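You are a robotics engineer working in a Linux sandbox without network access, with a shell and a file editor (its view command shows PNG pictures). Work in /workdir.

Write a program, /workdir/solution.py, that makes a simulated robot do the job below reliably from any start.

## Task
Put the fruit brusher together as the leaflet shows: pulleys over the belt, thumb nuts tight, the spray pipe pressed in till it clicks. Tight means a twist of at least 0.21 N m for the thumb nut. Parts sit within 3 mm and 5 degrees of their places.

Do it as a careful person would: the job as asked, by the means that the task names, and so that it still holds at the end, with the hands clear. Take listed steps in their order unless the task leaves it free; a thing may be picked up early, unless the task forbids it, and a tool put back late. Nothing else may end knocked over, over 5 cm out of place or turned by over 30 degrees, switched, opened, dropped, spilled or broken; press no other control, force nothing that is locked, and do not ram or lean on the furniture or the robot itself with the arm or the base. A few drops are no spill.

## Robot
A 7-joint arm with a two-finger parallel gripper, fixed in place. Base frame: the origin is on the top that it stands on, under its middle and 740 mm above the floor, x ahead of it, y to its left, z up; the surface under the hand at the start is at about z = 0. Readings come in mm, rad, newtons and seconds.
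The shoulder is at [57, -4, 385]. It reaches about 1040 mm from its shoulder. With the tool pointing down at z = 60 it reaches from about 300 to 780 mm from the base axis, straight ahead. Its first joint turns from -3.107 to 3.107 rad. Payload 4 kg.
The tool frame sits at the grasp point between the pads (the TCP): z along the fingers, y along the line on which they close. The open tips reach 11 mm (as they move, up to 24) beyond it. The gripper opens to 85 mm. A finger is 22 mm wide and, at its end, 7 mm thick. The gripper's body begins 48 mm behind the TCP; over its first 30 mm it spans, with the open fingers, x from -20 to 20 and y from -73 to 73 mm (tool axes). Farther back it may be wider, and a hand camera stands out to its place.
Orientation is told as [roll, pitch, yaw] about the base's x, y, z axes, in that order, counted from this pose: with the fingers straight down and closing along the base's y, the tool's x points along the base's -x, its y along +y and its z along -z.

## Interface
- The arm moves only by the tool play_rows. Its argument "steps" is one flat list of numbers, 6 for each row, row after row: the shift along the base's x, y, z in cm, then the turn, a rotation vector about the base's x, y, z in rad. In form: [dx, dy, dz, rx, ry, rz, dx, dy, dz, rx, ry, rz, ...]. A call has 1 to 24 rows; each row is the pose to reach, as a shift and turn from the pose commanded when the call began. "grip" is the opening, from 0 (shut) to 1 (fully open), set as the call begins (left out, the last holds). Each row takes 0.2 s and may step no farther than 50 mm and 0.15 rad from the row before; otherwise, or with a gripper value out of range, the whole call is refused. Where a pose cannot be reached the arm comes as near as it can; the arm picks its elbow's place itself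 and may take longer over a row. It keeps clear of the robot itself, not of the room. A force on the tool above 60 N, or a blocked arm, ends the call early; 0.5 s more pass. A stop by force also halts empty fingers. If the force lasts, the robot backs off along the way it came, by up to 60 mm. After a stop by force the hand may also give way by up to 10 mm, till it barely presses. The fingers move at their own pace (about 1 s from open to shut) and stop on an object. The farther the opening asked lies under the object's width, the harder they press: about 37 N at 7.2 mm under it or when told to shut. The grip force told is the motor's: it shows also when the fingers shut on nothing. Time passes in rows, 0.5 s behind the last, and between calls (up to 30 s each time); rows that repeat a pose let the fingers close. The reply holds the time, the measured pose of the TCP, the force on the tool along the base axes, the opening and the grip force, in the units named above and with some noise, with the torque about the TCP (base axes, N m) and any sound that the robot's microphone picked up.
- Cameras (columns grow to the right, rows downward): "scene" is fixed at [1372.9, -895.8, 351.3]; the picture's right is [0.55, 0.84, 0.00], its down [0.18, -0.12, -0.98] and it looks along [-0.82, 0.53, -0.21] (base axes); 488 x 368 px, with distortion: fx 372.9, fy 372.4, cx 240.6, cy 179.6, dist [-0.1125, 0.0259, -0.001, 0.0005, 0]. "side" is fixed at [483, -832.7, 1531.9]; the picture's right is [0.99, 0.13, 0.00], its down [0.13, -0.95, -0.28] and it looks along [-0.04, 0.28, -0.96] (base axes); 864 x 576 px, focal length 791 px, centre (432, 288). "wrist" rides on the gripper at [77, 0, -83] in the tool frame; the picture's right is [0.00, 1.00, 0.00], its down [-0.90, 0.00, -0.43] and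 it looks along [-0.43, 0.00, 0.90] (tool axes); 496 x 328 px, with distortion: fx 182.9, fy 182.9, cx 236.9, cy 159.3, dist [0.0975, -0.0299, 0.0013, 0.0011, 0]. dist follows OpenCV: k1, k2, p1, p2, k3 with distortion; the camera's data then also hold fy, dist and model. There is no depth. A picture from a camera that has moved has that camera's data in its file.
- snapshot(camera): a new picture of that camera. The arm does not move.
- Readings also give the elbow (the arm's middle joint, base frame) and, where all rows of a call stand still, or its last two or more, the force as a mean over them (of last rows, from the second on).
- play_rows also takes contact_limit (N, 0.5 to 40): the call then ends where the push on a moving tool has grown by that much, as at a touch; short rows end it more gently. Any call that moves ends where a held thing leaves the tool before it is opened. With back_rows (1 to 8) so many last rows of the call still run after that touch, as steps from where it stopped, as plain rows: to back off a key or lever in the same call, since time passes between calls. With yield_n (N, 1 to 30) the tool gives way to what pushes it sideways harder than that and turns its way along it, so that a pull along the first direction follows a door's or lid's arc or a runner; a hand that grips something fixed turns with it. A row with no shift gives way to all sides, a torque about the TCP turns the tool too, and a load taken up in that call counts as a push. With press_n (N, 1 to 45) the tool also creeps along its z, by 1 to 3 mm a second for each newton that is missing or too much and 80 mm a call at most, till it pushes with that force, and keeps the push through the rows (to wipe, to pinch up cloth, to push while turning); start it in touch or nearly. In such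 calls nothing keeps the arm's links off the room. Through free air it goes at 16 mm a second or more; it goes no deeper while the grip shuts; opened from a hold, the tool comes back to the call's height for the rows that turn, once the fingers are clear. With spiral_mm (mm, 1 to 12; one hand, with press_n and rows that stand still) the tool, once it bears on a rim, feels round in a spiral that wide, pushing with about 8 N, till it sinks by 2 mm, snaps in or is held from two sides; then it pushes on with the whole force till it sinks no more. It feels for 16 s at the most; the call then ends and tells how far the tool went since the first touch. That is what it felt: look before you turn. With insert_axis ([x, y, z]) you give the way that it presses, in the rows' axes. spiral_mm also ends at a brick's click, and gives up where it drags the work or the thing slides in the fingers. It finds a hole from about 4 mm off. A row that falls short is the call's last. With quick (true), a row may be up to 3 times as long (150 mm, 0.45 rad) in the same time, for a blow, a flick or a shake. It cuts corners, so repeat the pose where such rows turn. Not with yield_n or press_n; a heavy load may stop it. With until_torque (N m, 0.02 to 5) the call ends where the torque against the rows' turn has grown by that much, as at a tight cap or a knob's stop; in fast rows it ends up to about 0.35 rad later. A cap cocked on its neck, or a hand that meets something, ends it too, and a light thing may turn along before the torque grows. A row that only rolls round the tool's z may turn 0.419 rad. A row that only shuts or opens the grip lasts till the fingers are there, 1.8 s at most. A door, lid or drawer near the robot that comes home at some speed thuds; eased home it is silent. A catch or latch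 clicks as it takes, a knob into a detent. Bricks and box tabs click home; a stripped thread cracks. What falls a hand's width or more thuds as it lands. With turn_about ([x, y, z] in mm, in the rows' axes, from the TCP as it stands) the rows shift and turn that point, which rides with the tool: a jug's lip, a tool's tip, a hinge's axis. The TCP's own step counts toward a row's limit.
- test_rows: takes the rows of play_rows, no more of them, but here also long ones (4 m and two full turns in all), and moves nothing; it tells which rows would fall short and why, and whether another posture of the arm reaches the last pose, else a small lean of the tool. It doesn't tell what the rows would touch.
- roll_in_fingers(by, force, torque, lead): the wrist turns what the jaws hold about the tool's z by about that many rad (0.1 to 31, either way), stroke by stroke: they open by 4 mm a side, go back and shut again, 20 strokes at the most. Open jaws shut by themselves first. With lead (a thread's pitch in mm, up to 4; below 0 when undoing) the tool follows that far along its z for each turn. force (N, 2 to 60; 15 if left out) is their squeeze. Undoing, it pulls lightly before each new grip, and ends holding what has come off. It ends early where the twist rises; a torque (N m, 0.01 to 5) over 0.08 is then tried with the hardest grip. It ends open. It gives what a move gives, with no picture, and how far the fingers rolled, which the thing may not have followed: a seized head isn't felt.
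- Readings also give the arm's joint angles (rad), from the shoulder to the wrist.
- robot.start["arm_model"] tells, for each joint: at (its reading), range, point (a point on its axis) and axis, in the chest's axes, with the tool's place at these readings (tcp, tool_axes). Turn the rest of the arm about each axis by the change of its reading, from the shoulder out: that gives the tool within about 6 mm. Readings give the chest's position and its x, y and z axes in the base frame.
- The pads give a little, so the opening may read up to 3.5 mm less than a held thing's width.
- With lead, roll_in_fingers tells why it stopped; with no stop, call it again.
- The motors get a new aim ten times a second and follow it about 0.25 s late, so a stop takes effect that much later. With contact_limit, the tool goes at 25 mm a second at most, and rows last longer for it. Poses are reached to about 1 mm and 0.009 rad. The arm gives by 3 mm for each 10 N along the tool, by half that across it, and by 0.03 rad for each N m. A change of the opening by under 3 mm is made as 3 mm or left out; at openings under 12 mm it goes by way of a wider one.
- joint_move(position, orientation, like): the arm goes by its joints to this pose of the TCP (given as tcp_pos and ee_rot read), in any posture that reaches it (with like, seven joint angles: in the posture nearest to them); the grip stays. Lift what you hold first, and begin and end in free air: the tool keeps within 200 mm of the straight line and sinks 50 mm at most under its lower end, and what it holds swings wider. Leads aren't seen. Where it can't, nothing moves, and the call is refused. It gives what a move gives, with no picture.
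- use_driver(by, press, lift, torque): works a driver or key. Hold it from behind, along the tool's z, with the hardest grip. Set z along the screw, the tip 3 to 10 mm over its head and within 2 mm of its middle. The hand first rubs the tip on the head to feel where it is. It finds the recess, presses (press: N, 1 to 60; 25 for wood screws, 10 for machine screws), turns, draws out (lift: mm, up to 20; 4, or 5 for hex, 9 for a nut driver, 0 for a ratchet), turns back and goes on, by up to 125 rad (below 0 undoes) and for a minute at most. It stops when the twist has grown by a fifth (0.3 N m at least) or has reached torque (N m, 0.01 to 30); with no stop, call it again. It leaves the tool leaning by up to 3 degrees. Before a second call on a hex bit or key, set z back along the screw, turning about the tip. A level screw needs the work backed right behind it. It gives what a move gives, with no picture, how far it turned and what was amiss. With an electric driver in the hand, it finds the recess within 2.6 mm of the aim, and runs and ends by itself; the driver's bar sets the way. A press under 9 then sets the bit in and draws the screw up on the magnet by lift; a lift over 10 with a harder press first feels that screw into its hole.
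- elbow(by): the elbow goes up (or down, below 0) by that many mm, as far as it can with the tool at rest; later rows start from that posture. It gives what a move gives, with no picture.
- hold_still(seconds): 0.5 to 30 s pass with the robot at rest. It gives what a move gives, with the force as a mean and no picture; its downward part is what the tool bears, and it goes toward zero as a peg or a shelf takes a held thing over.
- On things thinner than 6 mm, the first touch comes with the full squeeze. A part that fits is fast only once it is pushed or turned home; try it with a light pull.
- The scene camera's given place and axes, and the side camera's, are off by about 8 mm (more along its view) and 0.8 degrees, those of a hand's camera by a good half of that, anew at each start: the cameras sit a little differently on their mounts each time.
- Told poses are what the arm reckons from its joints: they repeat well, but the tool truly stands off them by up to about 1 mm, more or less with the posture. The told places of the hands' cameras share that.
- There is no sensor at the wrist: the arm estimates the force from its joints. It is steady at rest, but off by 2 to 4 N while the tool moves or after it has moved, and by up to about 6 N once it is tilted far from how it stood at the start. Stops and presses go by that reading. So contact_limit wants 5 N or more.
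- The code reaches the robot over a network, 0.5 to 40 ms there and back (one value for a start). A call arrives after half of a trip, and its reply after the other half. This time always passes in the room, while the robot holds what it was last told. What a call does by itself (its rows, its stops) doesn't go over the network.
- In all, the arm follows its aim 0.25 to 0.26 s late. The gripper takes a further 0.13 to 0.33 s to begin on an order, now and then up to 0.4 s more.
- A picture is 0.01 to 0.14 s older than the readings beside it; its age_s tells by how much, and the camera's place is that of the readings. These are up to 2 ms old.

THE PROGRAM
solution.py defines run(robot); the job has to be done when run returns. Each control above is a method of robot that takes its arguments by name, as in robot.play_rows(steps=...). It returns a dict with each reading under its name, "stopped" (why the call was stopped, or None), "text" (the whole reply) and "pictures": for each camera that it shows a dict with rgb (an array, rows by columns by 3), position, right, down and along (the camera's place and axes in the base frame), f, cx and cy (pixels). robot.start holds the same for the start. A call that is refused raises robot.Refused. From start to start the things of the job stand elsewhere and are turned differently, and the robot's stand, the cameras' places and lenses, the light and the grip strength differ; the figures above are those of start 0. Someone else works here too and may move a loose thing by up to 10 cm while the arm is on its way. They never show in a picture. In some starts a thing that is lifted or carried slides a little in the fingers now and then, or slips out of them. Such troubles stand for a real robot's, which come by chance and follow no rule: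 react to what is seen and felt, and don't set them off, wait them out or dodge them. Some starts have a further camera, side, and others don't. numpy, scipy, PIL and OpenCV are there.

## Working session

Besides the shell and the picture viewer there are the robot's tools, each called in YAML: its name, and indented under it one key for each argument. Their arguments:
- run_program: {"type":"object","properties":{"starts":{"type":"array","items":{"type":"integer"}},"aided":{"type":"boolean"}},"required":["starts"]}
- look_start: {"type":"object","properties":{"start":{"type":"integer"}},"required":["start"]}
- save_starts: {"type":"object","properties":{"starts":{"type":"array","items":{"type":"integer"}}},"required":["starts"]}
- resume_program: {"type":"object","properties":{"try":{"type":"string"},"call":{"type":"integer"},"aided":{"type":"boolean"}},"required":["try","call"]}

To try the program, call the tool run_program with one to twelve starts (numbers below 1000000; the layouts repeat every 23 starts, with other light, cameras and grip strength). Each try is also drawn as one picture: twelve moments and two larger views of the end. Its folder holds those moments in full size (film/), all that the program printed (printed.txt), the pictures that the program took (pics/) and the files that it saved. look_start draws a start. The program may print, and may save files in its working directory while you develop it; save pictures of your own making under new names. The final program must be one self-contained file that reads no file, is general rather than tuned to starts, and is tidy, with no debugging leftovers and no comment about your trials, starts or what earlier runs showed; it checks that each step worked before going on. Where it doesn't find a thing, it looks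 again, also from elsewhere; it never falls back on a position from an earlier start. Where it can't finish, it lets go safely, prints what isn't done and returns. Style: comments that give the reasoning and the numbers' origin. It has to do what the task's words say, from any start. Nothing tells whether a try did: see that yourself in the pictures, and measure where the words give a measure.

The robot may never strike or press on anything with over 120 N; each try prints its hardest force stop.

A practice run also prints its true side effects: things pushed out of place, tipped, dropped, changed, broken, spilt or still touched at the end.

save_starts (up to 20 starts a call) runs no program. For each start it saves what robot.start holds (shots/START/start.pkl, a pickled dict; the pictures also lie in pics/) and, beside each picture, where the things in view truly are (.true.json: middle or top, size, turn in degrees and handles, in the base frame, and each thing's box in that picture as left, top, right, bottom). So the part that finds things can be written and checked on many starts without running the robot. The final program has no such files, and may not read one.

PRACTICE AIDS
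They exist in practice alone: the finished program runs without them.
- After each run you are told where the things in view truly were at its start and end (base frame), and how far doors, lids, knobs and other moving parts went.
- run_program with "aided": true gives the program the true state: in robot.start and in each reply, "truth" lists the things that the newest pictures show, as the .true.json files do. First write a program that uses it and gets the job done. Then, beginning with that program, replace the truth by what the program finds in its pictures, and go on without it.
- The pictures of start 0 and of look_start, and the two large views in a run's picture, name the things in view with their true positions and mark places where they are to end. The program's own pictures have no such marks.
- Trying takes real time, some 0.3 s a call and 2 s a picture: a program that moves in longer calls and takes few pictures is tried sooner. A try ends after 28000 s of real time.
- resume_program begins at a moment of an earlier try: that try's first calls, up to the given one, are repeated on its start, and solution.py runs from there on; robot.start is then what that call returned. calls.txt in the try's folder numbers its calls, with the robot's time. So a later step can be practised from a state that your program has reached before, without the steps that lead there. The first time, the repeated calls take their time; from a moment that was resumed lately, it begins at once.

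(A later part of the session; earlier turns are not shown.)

```bash
cd /workdir; cat src/g_workshop.py
```

```text
# ------------------------------------------------------------------------- the workshop

# Where to look, in the frame's own frame: a ring of places about 250 apart, which is half of
# what one picture covers, so that each part shows in several.
TABLE_AREA = (-640, 680), (-330, 330)
SURVEY = ((-200, 60), (-440, 60), (-440, -170), (-200, -190), (50, -190), (290, -170),
          (520, -150), (520, 90), (290, 110), (100, 150))


class Workshop:
    """Knows where everything is, and moves the camera to find out."""

    def __init__(self, robot):
        self.robot, self.arm = robot, Arm(robot)
        self.mount = np.eye(4)
        self.frame = self.leaflet = self.table = self.order = None
        self.things = []
        self.racked = []    # the poses of rollers in the rack; it stays when they are gone
        self.stand = None   # the pose of the pipe in its stand, likewise
        self.lost_at = {shape: [] for shape in COUNTS}  # where such parts went missing
        self.spins = itertools.cycle((0, 45, -45))  # so that each hunt looks from other sides

    @property
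    def holders(self):
        solids = [solid for place in self.racked for solid in moved(place, RACK)]
        return solids + ([] if self.stand is None else moved(self.stand, PIPE_STAND))

    def parts(self, *without):
        return [solid for thing in self.things if thing not in without
                for solid in moved(thing.place, thing.shape.room)]

    def scenery(self, *without):
        solids = STAND + self.parts(*without)
        for place, shape in ((self.frame, FRAME), (self.leaflet, LEAFLET)):
            if place is not None:
                solids += moved(place, shape.room)
        return solids

    def background(self, shape, *without):
        """What may hide a part of this shape.  A part's own holder overlaps it, so is left out."""
        return Solids(self.scenery(*without) + ([] if HANDLING[shape].holder else self.holders))

    def loose(self, *shapes):
        """The parts of these shapes that are still to be fitted, the nearest first."""
        loose = [thing for thing in self.things if thing.shape in shapes and not thing.fitted]
        return sorted(loose, key=lambda thing: np.linalg.norm(thing.middle[:2] - SHOULDER[:2]))

    def missing(self, shape):
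        return COUNTS[shape] - sum(thing.shape is shape for thing in self.things)

    # Looking

    def look(self):
        picture = self.robot.snapshot(camera="wrist")["pictures"]["wrist"]
        return View(picture, self.arm.tool, self.arm.width, self.mount)

    def travel(self, tools):
        """Take the empty hand to the first of these poses that it can get to, and can open at."""
        floor = 280 if self.leaflet is None else 110  # the leaflet is 265 high, the pipe 106
        solids = self.scenery() + self.holders + TABLE
        if self.frame is not None and self.missing(PIPE):  # in its sockets it would stand higher
            solids += moved(self.frame @ SEATS[PIPE][0], PIPE.room)
        obstacles, load = Solids(solids), Load(self.arm.width)
        for tool in tools:
            points = apply(tool, np.r_[load.all, hand_points(OPEN)])
            if obstacles.clearance(points) < ROOM or points[:, 2].min() < floor:
                continue
            way = route(self.arm.kinematics, self.arm.aim, self.arm.joints, tool, load, obstacles,
                        floor)
            if way:
                with contextlib.suppress(Setback):
                    self.arm.follow(way[0])
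                    return True
        return False

    def look_at(self, target, distance, **wishes):
        """A list with a view of the target; it is empty if the camera cannot get there."""
        if not self.travel(viewpoints(target, distance, **wishes)):
            return []
        if self.arm.width < OPEN - 5:
            self.arm.grip(OPEN)  # open fingers hide the least
        return [self.look()]

    def tour(self, distance, twist=0.0):
        return [view for x, y in SURVEY
                for view in self.look_at(apply(self.frame, (x, y, 0)), distance, twist=twist)]

    def rest(self):
        """Take the hand up clear of everything, and set the arm at ease there."""
        arm = self.arm
        bearing = polar(pose(self.frame[:3, 3], DOWN))[0]
        places = [from_polar([bearing, radius, 390, 0, 0, 0]) for radius in (480, 560, 400)]
        with contextlib.suppress(Setback):
            if not self.travel(places):
                arm.feel(straight(arm.aim, raised(backed(arm.aim, 50), 50), 5), 15)
                if not self.travel(places):
                    return
            arm.ease_posture()

    def survey(self):
        """Find the frame, the leaflet, the table and the parts, and read the leaflet."""
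        arm = self.arm
        arm.go(raised(arm.aim, max(0, 390 - arm.aim[2, 3])))
        if arm.joints[1] < 0 or abs(arm.joints[2]) > 1.3:
            with contextlib.suppress(Setback):
                arm.ease_posture()
        views = self.find_fixtures() + self.tour(320)
        fixed = Solids(STAND + moved(self.frame, FRAME.solids))
        self.leaflet, _ = fit(views, LEAFLET, search(views, LEAFLET, [self.leaflet], 20, fixed),
                              LEANING, fixed, (4, 3, 2))
        self.table = find_table(views, self.frame, Solids(self.scenery()))
        self.order = read_leaflet(views, self.leaflet, fixed)
        for distance, twist in itertools.product((300, 230, 380), (0, 90)):
            if self.order is None:
                closer = self.look_at(apply(self.leaflet, on_leaflet(156, 60)), distance,
                                      twist=twist * DEG)
                self.order = read_leaflet(closer, self.leaflet, fixed)
        if self.order is None:
            raise GiveUp("the order of the rollers could not be read")
        self.take_stock(views)
        # A part that isn't known is also an obstacle that isn't known.
        if any(map(self.missing, COUNTS)):
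            self.take_stock(views + self.tour(260, 90 * DEG))

    def find_fixtures(self):
        """Find the frame and the leaflet, and calibrate the camera.  Gives the views taken."""
        views = []
        for distance, bearing in itertools.product((470, 400), (0, -45, 45, -90, 90)):
            views += self.look_at(SHOULDER * X + 480 * rot(Z * bearing * DEG) @ X, distance)
            self.frame = find_frame(views[-3:])
            if self.frame is not None:
                break
        else:
            raise GiveUp("the frame was not found")
        for x, y in itertools.product((0, -150, 150), (130, 0)):
            views += self.look_at(apply(self.frame, (x, y, 0)), 450)
            self.calibrate(views, 3)
            self.leaflet = find_leaflet(views[-3:], self.frame)
            if self.leaflet is not None:
                break
        else:
            raise GiveUp("the leaflet was not found")
        # Views from well apart in turn and lean tell the mount's errors from the frame's.
        for spin in (0, 40, -40):
            for twist, outward, sideways in ((0, 35, 0), (130, 0, 15), (0, -10, 0), (-130, 0, -15)):
                views += self.look_at(apply(self.frame, (0, 0, 40)), 250,
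                                      twist=(twist + spin) * DEG, outward=outward * DEG,
                                      sideways=sideways * DEG)
            if self.calibrate(views, 5) > SURE:
                break
        return views

    def calibrate(self, views, passes):
        """Mend the mount and the frame's pose, by some 7 mm a pass.  Gives how well they fit."""
        near = best_views(views, apply(self.frame, (0, 0, 40)), 7)
        for _ in range(passes if near else 0):
            self.frame = fit_mount(near, FRAME, self.frame)
        return agreement(near, FRAME, self.frame)

    def take_stock(self, views, area=TABLE_AREA):
        """Add the missing parts that these views show.  What is unsure gets a closer look."""
        for shape in filter(self.missing, COUNTS):
            for place, share in find_parts(views, shape, self.frame, self.table, area,
                                           self.background(shape), self.missing(shape)):
                room = self.background(shape).clearance(apply(place, shape.core))
                if not self.missing(shape) or room < 0:
                    continue
                thing = Thing(shape, place)
                self.things.append(thing)
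                if share > SURE and place[2, 2] > 0.9:
                    self.mind_holder(thing)
                    continue
                closer = self.look_at(thing.middle, 240) + best_views(views, thing.middle, 1)
                # The table's rim alone can bear out half of the pipe's edges.
                least = 0.6 if shape is PIPE else LIKELY
                if not closer or not self.relocate(thing, closer, 20, least):
                    self.things.remove(thing)

    def mind_holder(self, thing):
        """A stored part tells where its holder is."""
        if thing.stored and thing.shape is PIPE:
            self.stand = thing.place
        elif thing.stored:
            self.racked = [place for place in self.racked if apart(place, thing.place)[0] > 60]
            self.racked.append(thing.place)

    def relocate(self, thing, views, span, least=LIKELY):
        """Bring a loose part's pose up to date, if the views show it near where it was."""
        shape, others = thing.shape, self.background(thing.shape, thing)
        if thing.perched:
            place = search(views, shape, [thing.place], span, others)
            place, share = fit(views, shape, place, (2, 2, 2, 0.05, 0.05, 0.05), others)
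        else:
            along = thing.place[:3, :3] @ shape.rests[0][0, :3]
            spot = on_ground(self.frame, upright(*thing.middle, math.atan2(along[1], along[0])))
            # From above, one view may take the pipe's crossbar for the same at another height.
            rests = shape.rests
            if shape is PIPE and len(views) == 1:
                rests = rests[:1] if thing.stored else rests[1:]
            # One view may not show what tells a roller's ends apart, and a bar's are alike.
            reversal = 0.15 if shape in (BRUSH, SPONGE, BAR) else 0.0
            place, share = locate(views, shape, spot, span, others, rests, reversal)
        note("relocate", thing, place, share, views)
        if share < least:
            return False
        thing.place = thing.twin(out_of_table(shape, place))
        self.mind_holder(thing)
        return True

    def add_perched(self, shape, near, views):
        """Add a missing part that these views show on or in other things near this place."""
        known = Solids(self.scenery() + self.holders + TABLE)
        alike = self.parts(*(thing for thing in self.things if thing.shape.colour != shape.colour))
        alike += STAND + moved(self.leaflet, LEAFLET.solids) + moved(self.frame, [BELT])
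        vacant = [self.frame @ seat for seat in SEATS[shape] if all(
            apart(self.frame @ seat, thing.place)[0] > 12 for thing in self.things)]
        place, share = find_seated(views, shape, vacant, known)
        if share < SURE:
            guesses = colour_poses(views, shape, near, alike, self.table)
            place, share = settle(views, shape, guesses, known)
        note("perched", shape, place, share, views, near, self)
        thing = Thing(shape, place, perched=True)
        # With the part out of sight, the best fit may be one of its kind that is known already.
        if share < POSSIBLE or any(np.linalg.norm(other.middle - thing.middle) < 12
                                   for other in self.things):
            return
        self.things.append(thing)
        if share < SURE:
            closer = [view for side in (-1, 1) for view in self.look_at(
                thing.middle, 210, twist=side * 50 * DEG, sideways=side * 15 * DEG)]
            thing.place, share = settle(closer + views[:1], shape, [place], known)
            note("perched", shape, thing.place, share, closer + views[:1], near, self)
            if share < LIKELY:
                self.things.remove(thing)

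    def hunt_near(self, shape, near, spin):
        """Look for a missing part round this place: on the table, then on other things."""
        x, y, z = apply(inverse(self.frame), near)
        # From above, the pipe in its sockets could pass for one that stands lower down.
        seated = shape is PIPE and apart(shift(x, y, z), SEATS[PIPE][0])[0] < 15
        views = []
        for twist, outward, sideways in ((0, 5, 0), (100, 20, 10), (-100, -5, -15)):
            if self.missing(shape):
                views += self.look_at(np.r_[near[:2], 40], 280, twist=(twist + spin) * DEG,
                                      outward=outward * DEG, sideways=sideways * DEG)
                if len(views) > 1 and not seated:
                    self.take_stock(views, ((x - 300, x + 300), (y - 300, y + 300)))
        if len(views) > 1 and self.missing(shape):
            self.add_perched(shape, near, views)

    def hunt(self, shape):
        """Look for the missing parts of a shape: where they were lost, then all over the table."""
        spin = next(self.spins) if self.missing(shape) else 0
        # The last two places count, as what was lost last may have been a false find.
        for near in self.lost_at[shape][:-3:-1]:
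            self.hunt_near(shape, near, spin)
        for distance, twist in ((320, 0), (260, 90)):
            if self.missing(shape):
                self.take_stock(self.tour(distance, (twist + spin) * DEG))

    def forget(self, thing):
        self.things.remove(thing)
        elsewhere = [near for near in self.lost_at[thing.shape]
                     if np.linalg.norm((near - thing.middle)[:2]) > 60]
        self.lost_at[thing.shape] = elsewhere + [thing.middle]


def note(*args):
    pass
```

```bash
cd /workdir; sed -n 1,330p src/h_job.py
```

```text
# ------------------------------------------------------------------------------ the job

PITCH = 1.25   # of the studs' M8 thread
TIGHT = 0.4    # 0.21 is asked for; the wrist's estimate of a twist is only good to about 0.15
FASTENED = (NUT, PIPE)
STANDING = (BLOCK, NUT, PIPE)  # what can fall over and be stood up; the pipe's legs end flat
FEEL = 3.0     # the last mm down to the table are felt for, not planned: a finger may land first
MOST_MOVES = 5  # off the frame, two quarter turns to right it, nearer, and one to spare
NO_PLAN = 100  # the cost of a part that has to be fetched first: more than that of any grasp


class Hold:
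    """The poses that a held part may have in one view, and how well the view bears them out.

    Flat pads fix a part but for a slide along them and a turn about the jaws' axis.
    The pipe can also swivel about its crossbar.
    """

    def __init__(self, view, grasp):
        self.view, self.shape = view, grasp.thing.shape
        self.expected = view.tool @ inverse(grasp.grip)
        self.count = max(len(view.edges(self.shape, self.expected)[0]), 25)
        self.pads = view.tool @ shift(0, 0, finger_tip(grasp.width) - 8)
        self.roll, self.swivels, self.slips = 0.003, [0], [self.slid]
        if self.shape is PIPE:
            # A swivel takes the least force, so it comes first where a slide would look the same.
            self.slips = [self.swivelled, self.slid]
            self.roll, self.swivels = 0.02, np.arange(-9, 10, 1.5)
            bar, jaws = self.expected[:3, 1], self.pads[:3, 1]
            self.pads[:3, :3] = orthonormal(np.column_stack([bar, jaws, np.cross(bar, jaws)]))

    def merit(self, place):
        """How well the edges bear a pose out, less a price for the slip that it needs.

        A pose that hides most of the part behind the fingers must not win by its few edges.
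        """
        match = Match(self.view, self.shape, place, None, 1.5)
        distance, angle = apart(place @ inverse(self.expected) @ self.pads, self.pads)
        price = 0.1 * ((distance / 12) ** 2 + (angle / (20 * DEG)) ** 2)
        return match.merit / max(match.count, self.count) - price

    def turned(self, angle, swivel):
        about_pads = turn(Y, angle * DEG) @ turn(X, swivel * DEG)
        return self.pads @ about_pads @ inverse(self.pads) @ self.expected

    def refined(self, place, sigma):
        return fit([self.view], self.shape, place, sigma, about=self.pads)[0]

    def in_place(self, swivel=0):
        return self.refined(self.turned(0, swivel), (0.8, 0.8, 0.6, self.roll, 0.01, 0.004))

    def swivelled(self):
        return max(map(self.in_place, self.swivels), key=self.merit)

    def slid(self):
        """The best pose after a slide of up to 9 mm and a turn of up to 24 degrees."""
        found = []
        for middle, span in ((0, 4), (0, 9), (-16, 9), (16, 9)):
            starts = [self.turned(middle + angle, swivel)
                      for angle in range(-8, 9, 2) for swivel in self.swivels]
            start = search([self.view], self.shape, starts, span, plane=self.pads[:3, [0, 2]].T)
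            found.append(self.refined(start, (3, 0.8, 3, 2 * self.roll, 0.05, 0.004)))
        return max(found, key=self.merit)


class Job(Workshop):
    """Fits the parts, one after the other."""

    def __init__(self, robot):
        super().__init__(robot)
        self.held = None   # the grasp, while a part is in the fingers
        self.lost = []     # the shapes that have to be looked for
        self.misses = []   # tool poses at which a grip has failed
        self.detour = []   # the places that the pipe's stand has been slid away from
        self.doubts = []   # what was done, but could not be confirmed
        self.fast = False  # whether the last part taken was then screwed tight or clicked in

    def planner(self, thing):
        return Planner(self.arm.kinematics, thing, self.scenery(thing), self.holders)

    def lose(self, thing):
        self.forget(thing)
        self.lost.append(thing.shape)
        self.held = None

    # Choosing

    def untried(self, thing):
        return [grasp for grasp in grasps(thing)
                if not any(within(grasp.tool, miss, 8, 10 * DEG) for miss in self.misses)]

    def stud_of(self, thing):
        """A list with the seat of the stud that a loose nut is on; it is empty if there is none."""
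        return [seat for seat in SEATS[NUT] if thing.shape is NUT
                and thing.is_at(raised(self.frame @ seat, 4), 6, 25 * DEG)]

    def plan_fit(self, thing, seats, steepest):
        """A grasp, the path to it, the goal, and the one of these (shape, seat) pairs it is for."""
        handling = thing.handling
        own = self.stud_of(thing) or [seat for shape, seat in seats if shape is thing.shape]
        goals = [(0, raised(self.frame @ seat @ twin, handling.drop))
                 for seat in own for twin in handling.twins]
        fitting = [grasp for grasp in self.untried(thing)
                   if grasp.fitting and grasp.slant < steepest]
        if thing.perched:  # a tilted part is best taken with the hand tilted alike
            fitting.sort(key=lambda grasp: grasp.cost + (grasp.slant / 0.5) ** 2)
        plan = self.planner(thing).plan(self.arm.aim, self.arm.joints, fitting, lambda _: goals,
                                        handling.entry - handling.drop + PEEK)
        return plan and (*plan, min(own, key=lambda seat: apart(self.frame @ seat, plan[2])[0]))

    def plan_fetch(self, thing, candidates):
        """The same for a move to a better place to take it from, which has no seat.

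        A part that has fallen over is stood up on the way, if any grasp allows of that.
        """
        plan_for = functools.partial(self.planner(thing).plan, self.arm.aim, self.arm.joints)
        toppled = thing.shape in STANDING + (BAR,) and thing.place[2, 2] < 0.7
        righting = [grasp for grasp in candidates if toppled and grasp.righted() is not None]
        plan = (plan_for(righting, lambda g: self.resting_goals(g, g.righted(), 0), PEEK)
                or plan_for(candidates, lambda g: self.resting_goals(g, g.resting(), 50), PEEK))
        return plan and (*plan, None)

    def choose(self, seats):
        """The next move, or None.  The nearest parts go first, which clears the way to the rest.

        A part that cannot be taken the way it has to go in is first set down in a better place;
        so is one that has fallen onto other things, as it is hard to tell there which way is up.
        Only the pipe leaves no doubt about that, and a nut on its stud.
        """
        loose = self.loose(*(shape for shape, _ in seats))
        plans = itertools.chain(
            (self.plan_fit(thing, seats, thing.handling.steepest) for thing in loose
             if not thing.perched or thing.shape is PIPE or self.stud_of(thing)),
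            (self.plan_fetch(thing, self.untried(thing)) for thing in loose
             if thing.moves < MOST_MOVES and not (thing.shape is PIPE and thing.stored)),
            (self.plan_fit(thing, seats, math.pi) for thing in loose))
        return next(filter(None, plans), None)

    def choose_neighbour(self, shapes):
        """A move that takes a loose part of another shape away from one of these, or None."""
        plans = (self.plan_fetch(other, self.untried(other))
                 for thing in self.loose(*shapes) for other in self.loose(*COUNTS)
                 if other.shape not in shapes and other.shape is not PIPE and other.moves < 2
                 and np.linalg.norm(other.middle - thing.middle) < 130)
        return next(filter(None, plans), None)

    def resting_goals(self, grasp, axes, least):
        """(cost, pose) pairs for setting the part down on free table within easy reach.

        It lies with these axes but for a turn about the vertical, at `least` this far away.
        """
        thing, shape = grasp.thing, grasp.thing.shape
        others = Solids(self.scenery(thing) + self.holders)
        here = polar(pose(thing.middle, DOWN))[0]
        # To right a part the hand has to lean every way, which it can only do nearer in.
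        far = 480 if shape in STANDING and axes[2, 2] < 0.7 else 660
        goals = []
        for x, y in itertools.product(range(-450, 451, 30), range(-240, 181, 30)):
            spot = apply(self.frame, (x, y, 0))
            bearing, radius = polar(pose(spot, DOWN))[:2]
            distance = np.linalg.norm((spot - thing.middle)[:2])
            rim = inset(self.table, [spot])
            # An upright hand reaches the table from 240 to 730 out.
            if (distance < least or not 330 < radius < 710 or rim < 45
                    or others.clearance(np.array([spot + 3 * Z, spot + 60 * Z]), 60) < 40):
                continue
            # Should the part fall over, it must still be on the table.
            cost = distance / 400 + max(0, radius - far) / 40 + max(0, 50 + shape.size - rim) / 20
            for swivel in np.arange(-90, 91, 30) * DEG:
                goal = pose(spot, rot(Z * (bearing - here + swivel)) @ axes) @ pose(-shape.middle)
                goal = raised(goal, FEEL - apply(goal, shape.points)[:, 2].min())
                room = others.clearance(apply(goal, shape.points[::3]), 45)
                if room > 22 and inset(self.table, apply(goal, shape.points[[0, -1]])) > 15:
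                    goals.append((cost + (45 - room) / 12, goal))
        return goals

    # Taking and setting down

    def take(self, grasp, path):
        """Go to the part, look at it again from close by, and grip it."""
        arm, thing = self.arm, grasp.thing
        arm.grip(grasp.opening)
        arm.follow(path)
        planned = thing.place
        # A part is unlikely to have left its holder, and one view may show few of its edges.
        if not self.relocate(thing, [self.look()], 10, POSSIBLE if thing.stored else LIKELY):
            self.lose(thing)
            raise Setback(f"a {thing.shape.name} is not where it was")
        if not within(planned, thing.place, 5, 6 * DEG):
            raise Setback(f"a {thing.shape.name} lies otherwise than planned")
        arm.go(backed(grasp.tool, BACK - 15))
        touched = arm.feel(straight(arm.aim, grasp.tool, 5), 12)
        if not touched:
            arm.grip(0)
        # The pads give by up to 3.5; a part gripped askew may stay on its corners.
        if touched or not -3.6 < arm.width - grasp.width < (16 if grasp.askew else 3.5):
            self.misses.append(grasp.tool)
            self.lose(thing)
            arm.grip(grasp.opening)
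            arm.go(backed(grasp.tool, BACK), 20)
            raise Setback(f"the fingers missed a {thing.shape.name}")
        grasp.close()
        self.held, self.fast = grasp, False

    def lift(self):
        """Lift the held part.  If it is caught, it goes back the way it came and is let go."""
        arm, thing = self.arm, self.held.thing
        corners = [arm.aim] + self.held.lift
        way = corners[:1] + [tool for a, b in zip(corners, corners[1:])
                             for tool in straight(a, b, 5)]
        if arm.feel(way[1:], 20):
            reached = np.argmin([apart(tool, arm.tool)[0] for tool in way])
            arm.feel(way[reached::-1], 20)
            self.misses.append(way[0])
            self.let_go()
            self.lose(thing)
            raise Setback(f"a {thing.shape.name} is caught")

    def carry(self, goal, height):
        grasp = self.held
        path = self.planner(grasp.thing).carry(grasp, self.arm.aim, self.arm.joints, goal, height)
        if path is None:
            raise NoWay(f"there is no way to carry a {grasp.thing.shape.name}")
        self.arm.follow(path)
        if self.arm.width < grasp.width - 5:
            raise Dropped(f"a {grasp.thing.shape.name} has slipped out")

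    def let_go(self):
        """Open the fingers a little, and back off along them."""
        arm, grasp = self.arm, self.held
        grasp.thing.place = arm.tool @ inverse(grasp.grip)
        self.held = None
        arm.grip(max(arm.width, grasp.width) + RELEASE)
        arm.back_off()

    def set_down(self, goal):
        """Lower the held part till the table bears it, let go, and see how it lies."""
        arm, grasp, thing = self.arm, self.held, self.held.thing
        self.carry(goal, PEEK)
        seen = self.follow_slip(self.look())
        # Where the hand has room for that, it makes up for a slip.
        if self.planner(thing).can_put(grasp, goal):
            arm.go(raised(goal @ inverse(seen) @ arm.tool, PEEK), 10)
        arm.feel(straight(arm.aim, raised(arm.aim, -PEEK - FEEL - 3), 2), 7)
        self.let_go()
        thing.place = raised(goal, -FEEL)
        thing.perched = thing.shape is PIPE and goal[2, 2] > 0.9  # upright, but not in its stand
        if not self.relocate(thing, [self.look()], 14):
            self.lose(thing)

    # Making room

    def make_room(self, shapes):
        """Slide the pipe's stand aside, if that is what keeps the hand from a part."""
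        for pipe, thing in itertools.product(self.loose(PIPE), self.loose(*shapes)):
            if thing is pipe or not pipe.stored or thing.moves >= MOST_MOVES or self.detour[2:]:
                continue
            home = pipe.place
            with self.stand_at(pipe, raised(home, -1000)):  # out of everything's way
                others = Solids(self.scenery() + self.holders)
                takeable = filter(self.planner(thing).can_take, self.untried(thing))
                wanted = list(itertools.islice(takeable, 12))
                if not self.plan_fetch(thing, wanted):
                    continue
            hands = [np.concatenate([apply(tool, hand_points(grasp.opening)) for tool in
                                     (grasp.tool, grasp.lift[-1], backed(grasp.tool, BACK + 30))])
                     for grasp in wanted]
            for place in itertools.islice(stand_places(home, others, self.table), 200):
                there = Solids(moved(place, PIPE.room + PIPE_STAND))
                freed = [grasp for grasp, hand in zip(wanted, hands) if there.clearance(hand) > 15]
                with self.stand_at(pipe, place):
                    helps = freed and self.plan_fetch(thing, freed)
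                plan = helps and self.planner(pipe).plan_slide(self.arm.aim, self.arm.joints, place)
                if plan:
                    self.detour.append(home)
                    self.slide(*plan, place)
                    return True
        return False

    @contextlib.contextmanager
    def stand_at(self, pipe, place):
        """Suppose for a while that the pipe and its stand are at this place."""
        home, pipe.place, self.stand = pipe.place, place, place
        try:
            yield
        finally:
            pipe.place = self.stand = home

    def slide(self, grasp, path, goal):
        """Slide the stand by the pipe that is in it.  That takes 3 N, so 10 N are a touch."""
        pipe = grasp.thing
        note("slide", pipe.place, goal)
        self.take(grasp, path)
        try:
            self.arm.feel([raised(place @ grasp.grip, 1)
                           for place in straight(pipe.place, pipe.twin(goal), 5, 0.04)], 10)
        finally:
            self.let_go()
        if not self.relocate(pipe, [self.look()], 10):
            self.lose(pipe)

    def slide_back(self):
        """Take the stand back by one leg of its detour.  True once it is home."""
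        if not self.detour:
            return True
        for pipe in self.loose(PIPE):
            goal = pipe.twin(self.detour[-1])
            if pipe.is_at(goal, 8, 5 * DEG):
                self.detour.pop()
                return not self.detour
            plan = self.planner(pipe).plan_slide(self.arm.aim, self.arm.joints, goal)
            if plan is None:
                self.rest()
                raise NoWay("there is no way to slide the pipe's stand back")
            self.slide(*plan, goal)
        return False

    # Putting in

    def follow_slip(self, view, suspect=False):
        """The held part's pose in this view.  If it has slid in the fingers, the grasp follows."""
        grasp = self.held
        # A brush's rings can pass for its end, so the case for a slip has to be a clearer one.
        margin = 0.02 if suspect else 0.15 if grasp.thing.shape is BRUSH else 0.07
        hold = Hold(view, grasp)
        seen = hold.in_place()
        for slip in hold.slips:
            other = slip()
```

```bash
cd /workdir; sed -n 331,640p src/h_job.py
```

```text
            note("held", grasp, hold.expected, seen, hold.merit(seen), other, hold.merit(other), view, hold.merit(other) > hold.merit(seen) + margin, True)
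            if hold.merit(other) > hold.merit(seen) + margin:
                seen, grasp.grip = other, inverse(other) @ view.tool
        return seen

    def frame_in(self, view, thing, place):
        """The frame's pose as this view has it, best near a part that is at this place."""
        others = Solids(self.parts(thing) + moved(place, thing.shape.room))
        frame, share = fit([view], FRAME, self.frame, (1.5, 1.5, 1.5, 0.004, 0.004, 0.005), others,
                           about=pose(place[:3, 3], self.frame[:3, :3]))
        note("frame", frame, share, view, others, self.frame)
        return frame if share > LIKELY else self.frame

    def measure(self, goal, suspect):
        """The tool's pose that brings the held part to the goal, from one picture of both.

        What errs in the camera's pose errs alike for the part and the frame, and drops out.
        """
        view = self.look()
        seen = self.follow_slip(view, suspect)
        frame = self.frame_in(view, self.held.thing, seen)
        return frame @ inverse(self.frame) @ goal @ inverse(seen) @ view.tool

    def insert(self, goal):
        """Bring the gripped part to its goal; where it catches, feel round, then measure anew."""
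        arm, thing = self.arm, self.held.thing
        entry = thing.handling.entry - thing.handling.drop
        self.lift()
        self.carry(goal, entry + PEEK)
        for attempt in range(3):
            put = self.measure(goal, attempt > 0)
            if not within(raised(put, entry + PEEK), arm.aim, 4, 3 * DEG):
                # After a slip the hand needs another pose, and another look from there.
                if not self.planner(thing).can_put(self.held, goal, 0.1):
                    raise Setback(f"a {thing.shape.name} has slid too far in the fingers")
                arm.go(raised(put, entry + PEEK), 10)
                put = self.measure(goal, attempt > 0)
            arm.go(raised(put, entry + 5), 10)
            # Short rows where it may catch; the last 1.5 mm make sure that it is down.
            heights = [*np.arange(entry + 3, entry - 4, -2), *np.arange(entry - 7, 2, -4), 1, -1.5]
            arm.feel([raised(put, height) for height in heights], 12)
            note("insert", thing, attempt, arm.tool[:3, 3] - put[:3, 3], arm.reply)
            # The pipe's catches hold it up by a few mm till it is pressed.
            highest = put[2, 3] + (7 if thing.shape is PIPE else 3)
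            if arm.tool[2, 3] > highest:
                arm.press(12, spiral_mm=3.5)
                note("spiral", thing, attempt, arm.tool[:3, 3] - put[:3, 3], arm.reply)
            # Legs that are in the sockets meet a stop there; beside them they would go on down.
            if thing.shape is PIPE and arm.tool[2, 3] < highest:
                arm.press(15)
                note("press", 15, arm.tool[:3, 3] - put[:3, 3], arm.reply["wrist_force"])
            if put[2, 3] - 9 < arm.tool[2, 3] < highest:
                return put
            # The search may have tilted the part, so it is set straight on the way up.
            arm.go(raised(put, entry + PEEK), 5)
        raise Setback(f"a {thing.shape.name} does not go in")

    def sits(self, thing, seat, view):
        """Whether the view shows the part within the task's 3 mm and 5 degrees of its seat."""
        shape, others = thing.shape, Solids(self.scenery(thing))
        seat = self.frame_in(view, thing, self.frame @ seat) @ seat
        if shape is NUT:  # it may have come to rest at any turn
            turned = [seat @ turn(Z, angle * DEG) for angle in range(0, 45, 3)]
            seat = pose(seat[:3, 3], search([view], shape, turned, 2, others)[:3, :3])
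        place, share = fit([view], shape, seat, (1, 1, 2, 0.02, 0.02, 0.02), others)
        note("inspect", thing, seat, place, share, view, others)
        return share > LIKELY and within(place, seat, 3, 5 * DEG)

    def confirm(self, thing, seat):
        """Look at a part that was let go in its seat, from other sides too if need be."""
        views = itertools.chain([self.look()], (
            view for twist in (0, 90, -90)
            for view in self.look_at(thing.middle, 200, twist=twist * DEG, outward=25 * DEG)))
        return any(self.sits(thing, seat, view) for view in views)

    def screw(self, put):
        """Turn the held nut down its stud.  True if it came to a stop at the torque asked for."""
        arm, grasp = self.arm, self.held
        self.held = None
        # The wrist has to turn about the stud's own axis, whatever the grip was like.
        nut = put @ inverse(grasp.grip)
        upright_hand = pose(apply(nut, (0, 0, 9 + finger_tip(grasp.width))),
                            rot(Z * yaw_of(arm.aim[:3, :3] @ DOWN)) @ DOWN)
        if not within(upright_hand, put, 1.5, 1.5 * DEG):
            arm.grip(grasp.width + 2 * RELEASE)
            arm.go(upright_hand, 5)
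        # A call ends after about two turns.  Six take the nut down its 7 mm of thread; twice that
        # is allowed, as the fingers may slip round it.
        tight = any(arm.roll(25, lead=PITCH, torque=TIGHT) for _ in range(6))
        note("screw", arm.tool, arm.reply)
        note("twist", self, grasp)
        arm.grip(grasp.width + 2 * RELEASE)
        arm.back_off()
        return tight

    def click(self, goal):
        """Press the held pipe in, harder and harder.  True if it clicked in and stayed in."""
        # At about 30 N the pipe would slide in the fingers, so from there on their tips push it.
        self.press_till_snap(21, 27)
        self.let_go()
        if "snap" not in self.arm.heard:
            with contextlib.suppress(Setback):
                self.push_home(goal)
        return self.arm.heard.rfind("snap") > self.arm.heard.rfind("pop")

    def push_home(self, goal):
        """Push on the middle of the pipe's crossbar, with the shut fingers set across it."""
        arm = self.arm
        arm.grip(0)
        over = (goal @ twin @ pose(Z * (2 * ROOM + finger_tip(0)), DOWN)
                for twin in HANDLING[PIPE].twins)
        if self.travel(sorted(over, key=strain)):
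            if arm.feel(straight(arm.aim, raised(arm.aim, -2 * ROOM), 3), 8):
                self.press_till_snap(25, 35, 45)
            arm.back_off()

    def press_till_snap(self, *forces):
        for force in forces:
            if "snap" not in self.arm.heard:
                self.arm.press(force)
                note("press", force, self.arm.tool[:3, 3], self.arm.reply["wrist_force"])

    def put_in(self, goal, seat):
        """Put the held part into its seat, make it fast if it needs that, and check it."""
        thing, shape = self.held.thing, self.held.thing.shape
        self.arm.heard = ""
        # A nut that is on its stud already may have taken the thread, so it is only turned.
        put = self.arm.aim if self.stud_of(thing) else self.insert(goal)
        if shape in FASTENED:
            self.fast = self.screw(put) if shape is NUT else self.click(goal)
        else:
            self.let_go()
        thing.place = self.frame @ seat
        slack = shape in FASTENED and not self.fast
        if slack or not self.confirm(thing, seat):
            # If it turns up it is fitted anew; if it doesn't, it can only be in the seat.
            self.forget(thing)
            self.hunt(shape)
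            if not self.missing(shape):
                raise Setback(f"a {shape.name} does not sit right")
            self.things.append(thing)
            self.doubts.append(f"a {shape.name} was not {'made fast' if slack else 'seen to sit'}")
        thing.fitted = True

    def fit_one(self, seats):
        """Make one move toward filling one of these (shape, seat) pairs.  Gives it once filled."""
        shapes = {shape for shape, _ in seats}
        # A part that was lost may have turned up in its seat.  There a nut has any turn.
        for shape, seat in seats:
            for thing in self.loose(shape) if self.fast or shape not in FASTENED else []:
                if thing.is_at(self.frame @ seat, 3, 25 * DEG):
                    thing.fitted = True
                    return [seat]
        plan = self.choose(seats)
        if plan is None:
            self.rest()
            plan = self.choose(seats)
        if plan is None and self.make_room(shapes):
            return None
        plan = plan or self.choose_neighbour(shapes)
        if plan is None:
            self.misses = []
            self.things = [thing for thing in self.things if thing not in self.loose(*shapes)]
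            self.lost += shapes
            raise NoWay(f"no {seats[0][0].name} can be found and reached")
        grasp, path, goal, seat = plan
        note("plan", grasp, goal, seat, self.arm)
        self.take(grasp, path)
        if seat is None:
            self.lift()
            grasp.thing.moves += 1
            self.set_down(goal)
            return None
        self.put_in(goal, seat)
        return [seat]

    # Going on after a setback

    def persist(self, step):
        """Call the step till it gives a result, with a new look after each setback."""
        setbacks, dead_ends, trouble = 0, 0, "it takes too many moves"
        for _ in range(25):
            try:
                while self.lost:
                    self.hunt(self.lost.pop())
                # The arm's own choice of elbow drifts, and winds the third joint up.
                if abs(self.arm.joints[2]) > 1.0:
                    self.rest()
                result = step()
                if result:
                    return result
            except Setback as setback:
                note("setback", setback, self.arm)
                setbacks, dead_ends = setbacks + 1, dead_ends + isinstance(setback, NoWay)
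                trouble = str(setback)
                self.recover(setback)
                if setbacks == 12 or dead_ends == 4:
                    break
                if setbacks % 4 == 0:  # something may be there that isn't known
                    self.things = [thing for thing in self.things if thing.fitted]
                    self.lost = list(COUNTS)
        raise GiveUp(trouble)

    def recover(self, setback):
        """Count a fallen part as lost, or put a held one down."""
        arm, grasp = self.arm, self.held
        if grasp is None:
            return
        thing, goals = grasp.thing, None
        while self.held is not None:
            thing.place = arm.tool @ inverse(grasp.grip)
            if isinstance(setback, Dropped) or arm.width < grasp.width - 5:
                self.lose(thing)
                return
            if goals is None:
                # If the hand has no room to lay it down flat, it is put down as it is held.
                goals = [goal for axes in (grasp.resting(), thing.place[:3, :3])
                         for goal in self.planner(thing).best_goals(
                             grasp, self.resting_goals(grasp, axes, 0), 6)]
            if not goals:
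                raise GiveUp(f"a {thing.shape.name} could not be put down")
            try:
                self.set_down(goals.pop(0)[1])
            except Setback as again:
                setback = again

    # The leaflet's steps

    def fit_all(self, shape):
        seats = SEATS[shape]
        while seats:
            done, = self.persist(lambda: self.fit_one([(shape, seat) for seat in seats]))
            seats = [seat for seat in seats if seat is not done]
        self.persist(self.slide_back)

    def axle_options(self, filled):
        """For each seat that a roller may go to next, the cost of the handiest order from there.

        The fingers need one side of a roller free, so the row grows outward from its first.
        In the rack, too, a neighbour can be in the way, so each order is planned through.
        """
        options = {}
        for k in {min(filled) - 1, max(filled) + 1} & {0, 1, 2, 3} if filled else range(4):
            plans = (self.plan_fit(thing, [(thing.shape, AXLES[k])], math.pi)
                     for thing in self.loose(self.order[k]))
            plan = next(filter(None, plans), None)
            options[k] = NO_PLAN * (4 - len(filled))
            if plan is not None:
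                grasp, _, goal, _ = plan
                thing, home = grasp.thing, grasp.thing.place
                thing.place, thing.fitted = goal, True
                rest = min(self.axle_options(filled + [k]).values(), default=0)
                thing.place, thing.fitted = home, False
                options[k] = grasp.cost + strain(goal @ grasp.grip) + rest
        return options

    def next_axles(self, filled):
        """The best (shape, seat) pair; all that are next, if no roller can go in directly."""
        options = self.axle_options(filled)
        return [(self.order[k], AXLES[k]) for k in options if options[k] == min(options.values())]

    def fit_rollers(self):
        filled = []
        while len(filled) < 4:
            done, = self.persist(lambda: self.fit_one(self.next_axles(filled)))
            filled += [k for k, seat in enumerate(AXLES) if seat is done]
        self.persist(self.slide_back)

    def assemble(self):
        self.survey()
        self.fit_all(BLOCK)
        self.fit_rollers()
        for shape in (BAR, NUT, PIPE):
            self.fit_all(shape)

    def leave(self):
        """Let go of what is held only where something bears it, tidy up, and clear the hand."""
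        arm = self.arm
        if self.held is not None:
            with contextlib.suppress(Setback):
                arm.feel(straight(arm.aim, raised(arm.aim, -arm.aim[2, 3]), 5), 8)
            with contextlib.suppress(Setback):
                self.let_go()
        with contextlib.suppress(GiveUp):
            self.persist(self.slide_back)
        if self.frame is not None:
            self.rest()

    def report(self):
        left = [f"{shape.name} ({count - done} of {count})" for shape, count in COUNTS.items()
                for done in [sum(thing.shape is shape and thing.fitted for thing in self.things)]
                if done < count]
        lines = ["Not fitted: " + ", ".join(left)] * bool(left)
        lines += ["Not done: the pipe's stand is not back in its place"] * bool(self.detour)
        lines += ["Unsure: " + doubt for doubt in self.doubts]
        return "\n".join(lines) or "The fruit brusher is put together."


def run(robot):
    job = Job(robot)
    try:
        job.assemble()
    except (GiveUp, Setback, robot.Refused) as trouble:
        print(f"Stopped: {trouble}")
    job.leave()
    print(job.report())
```

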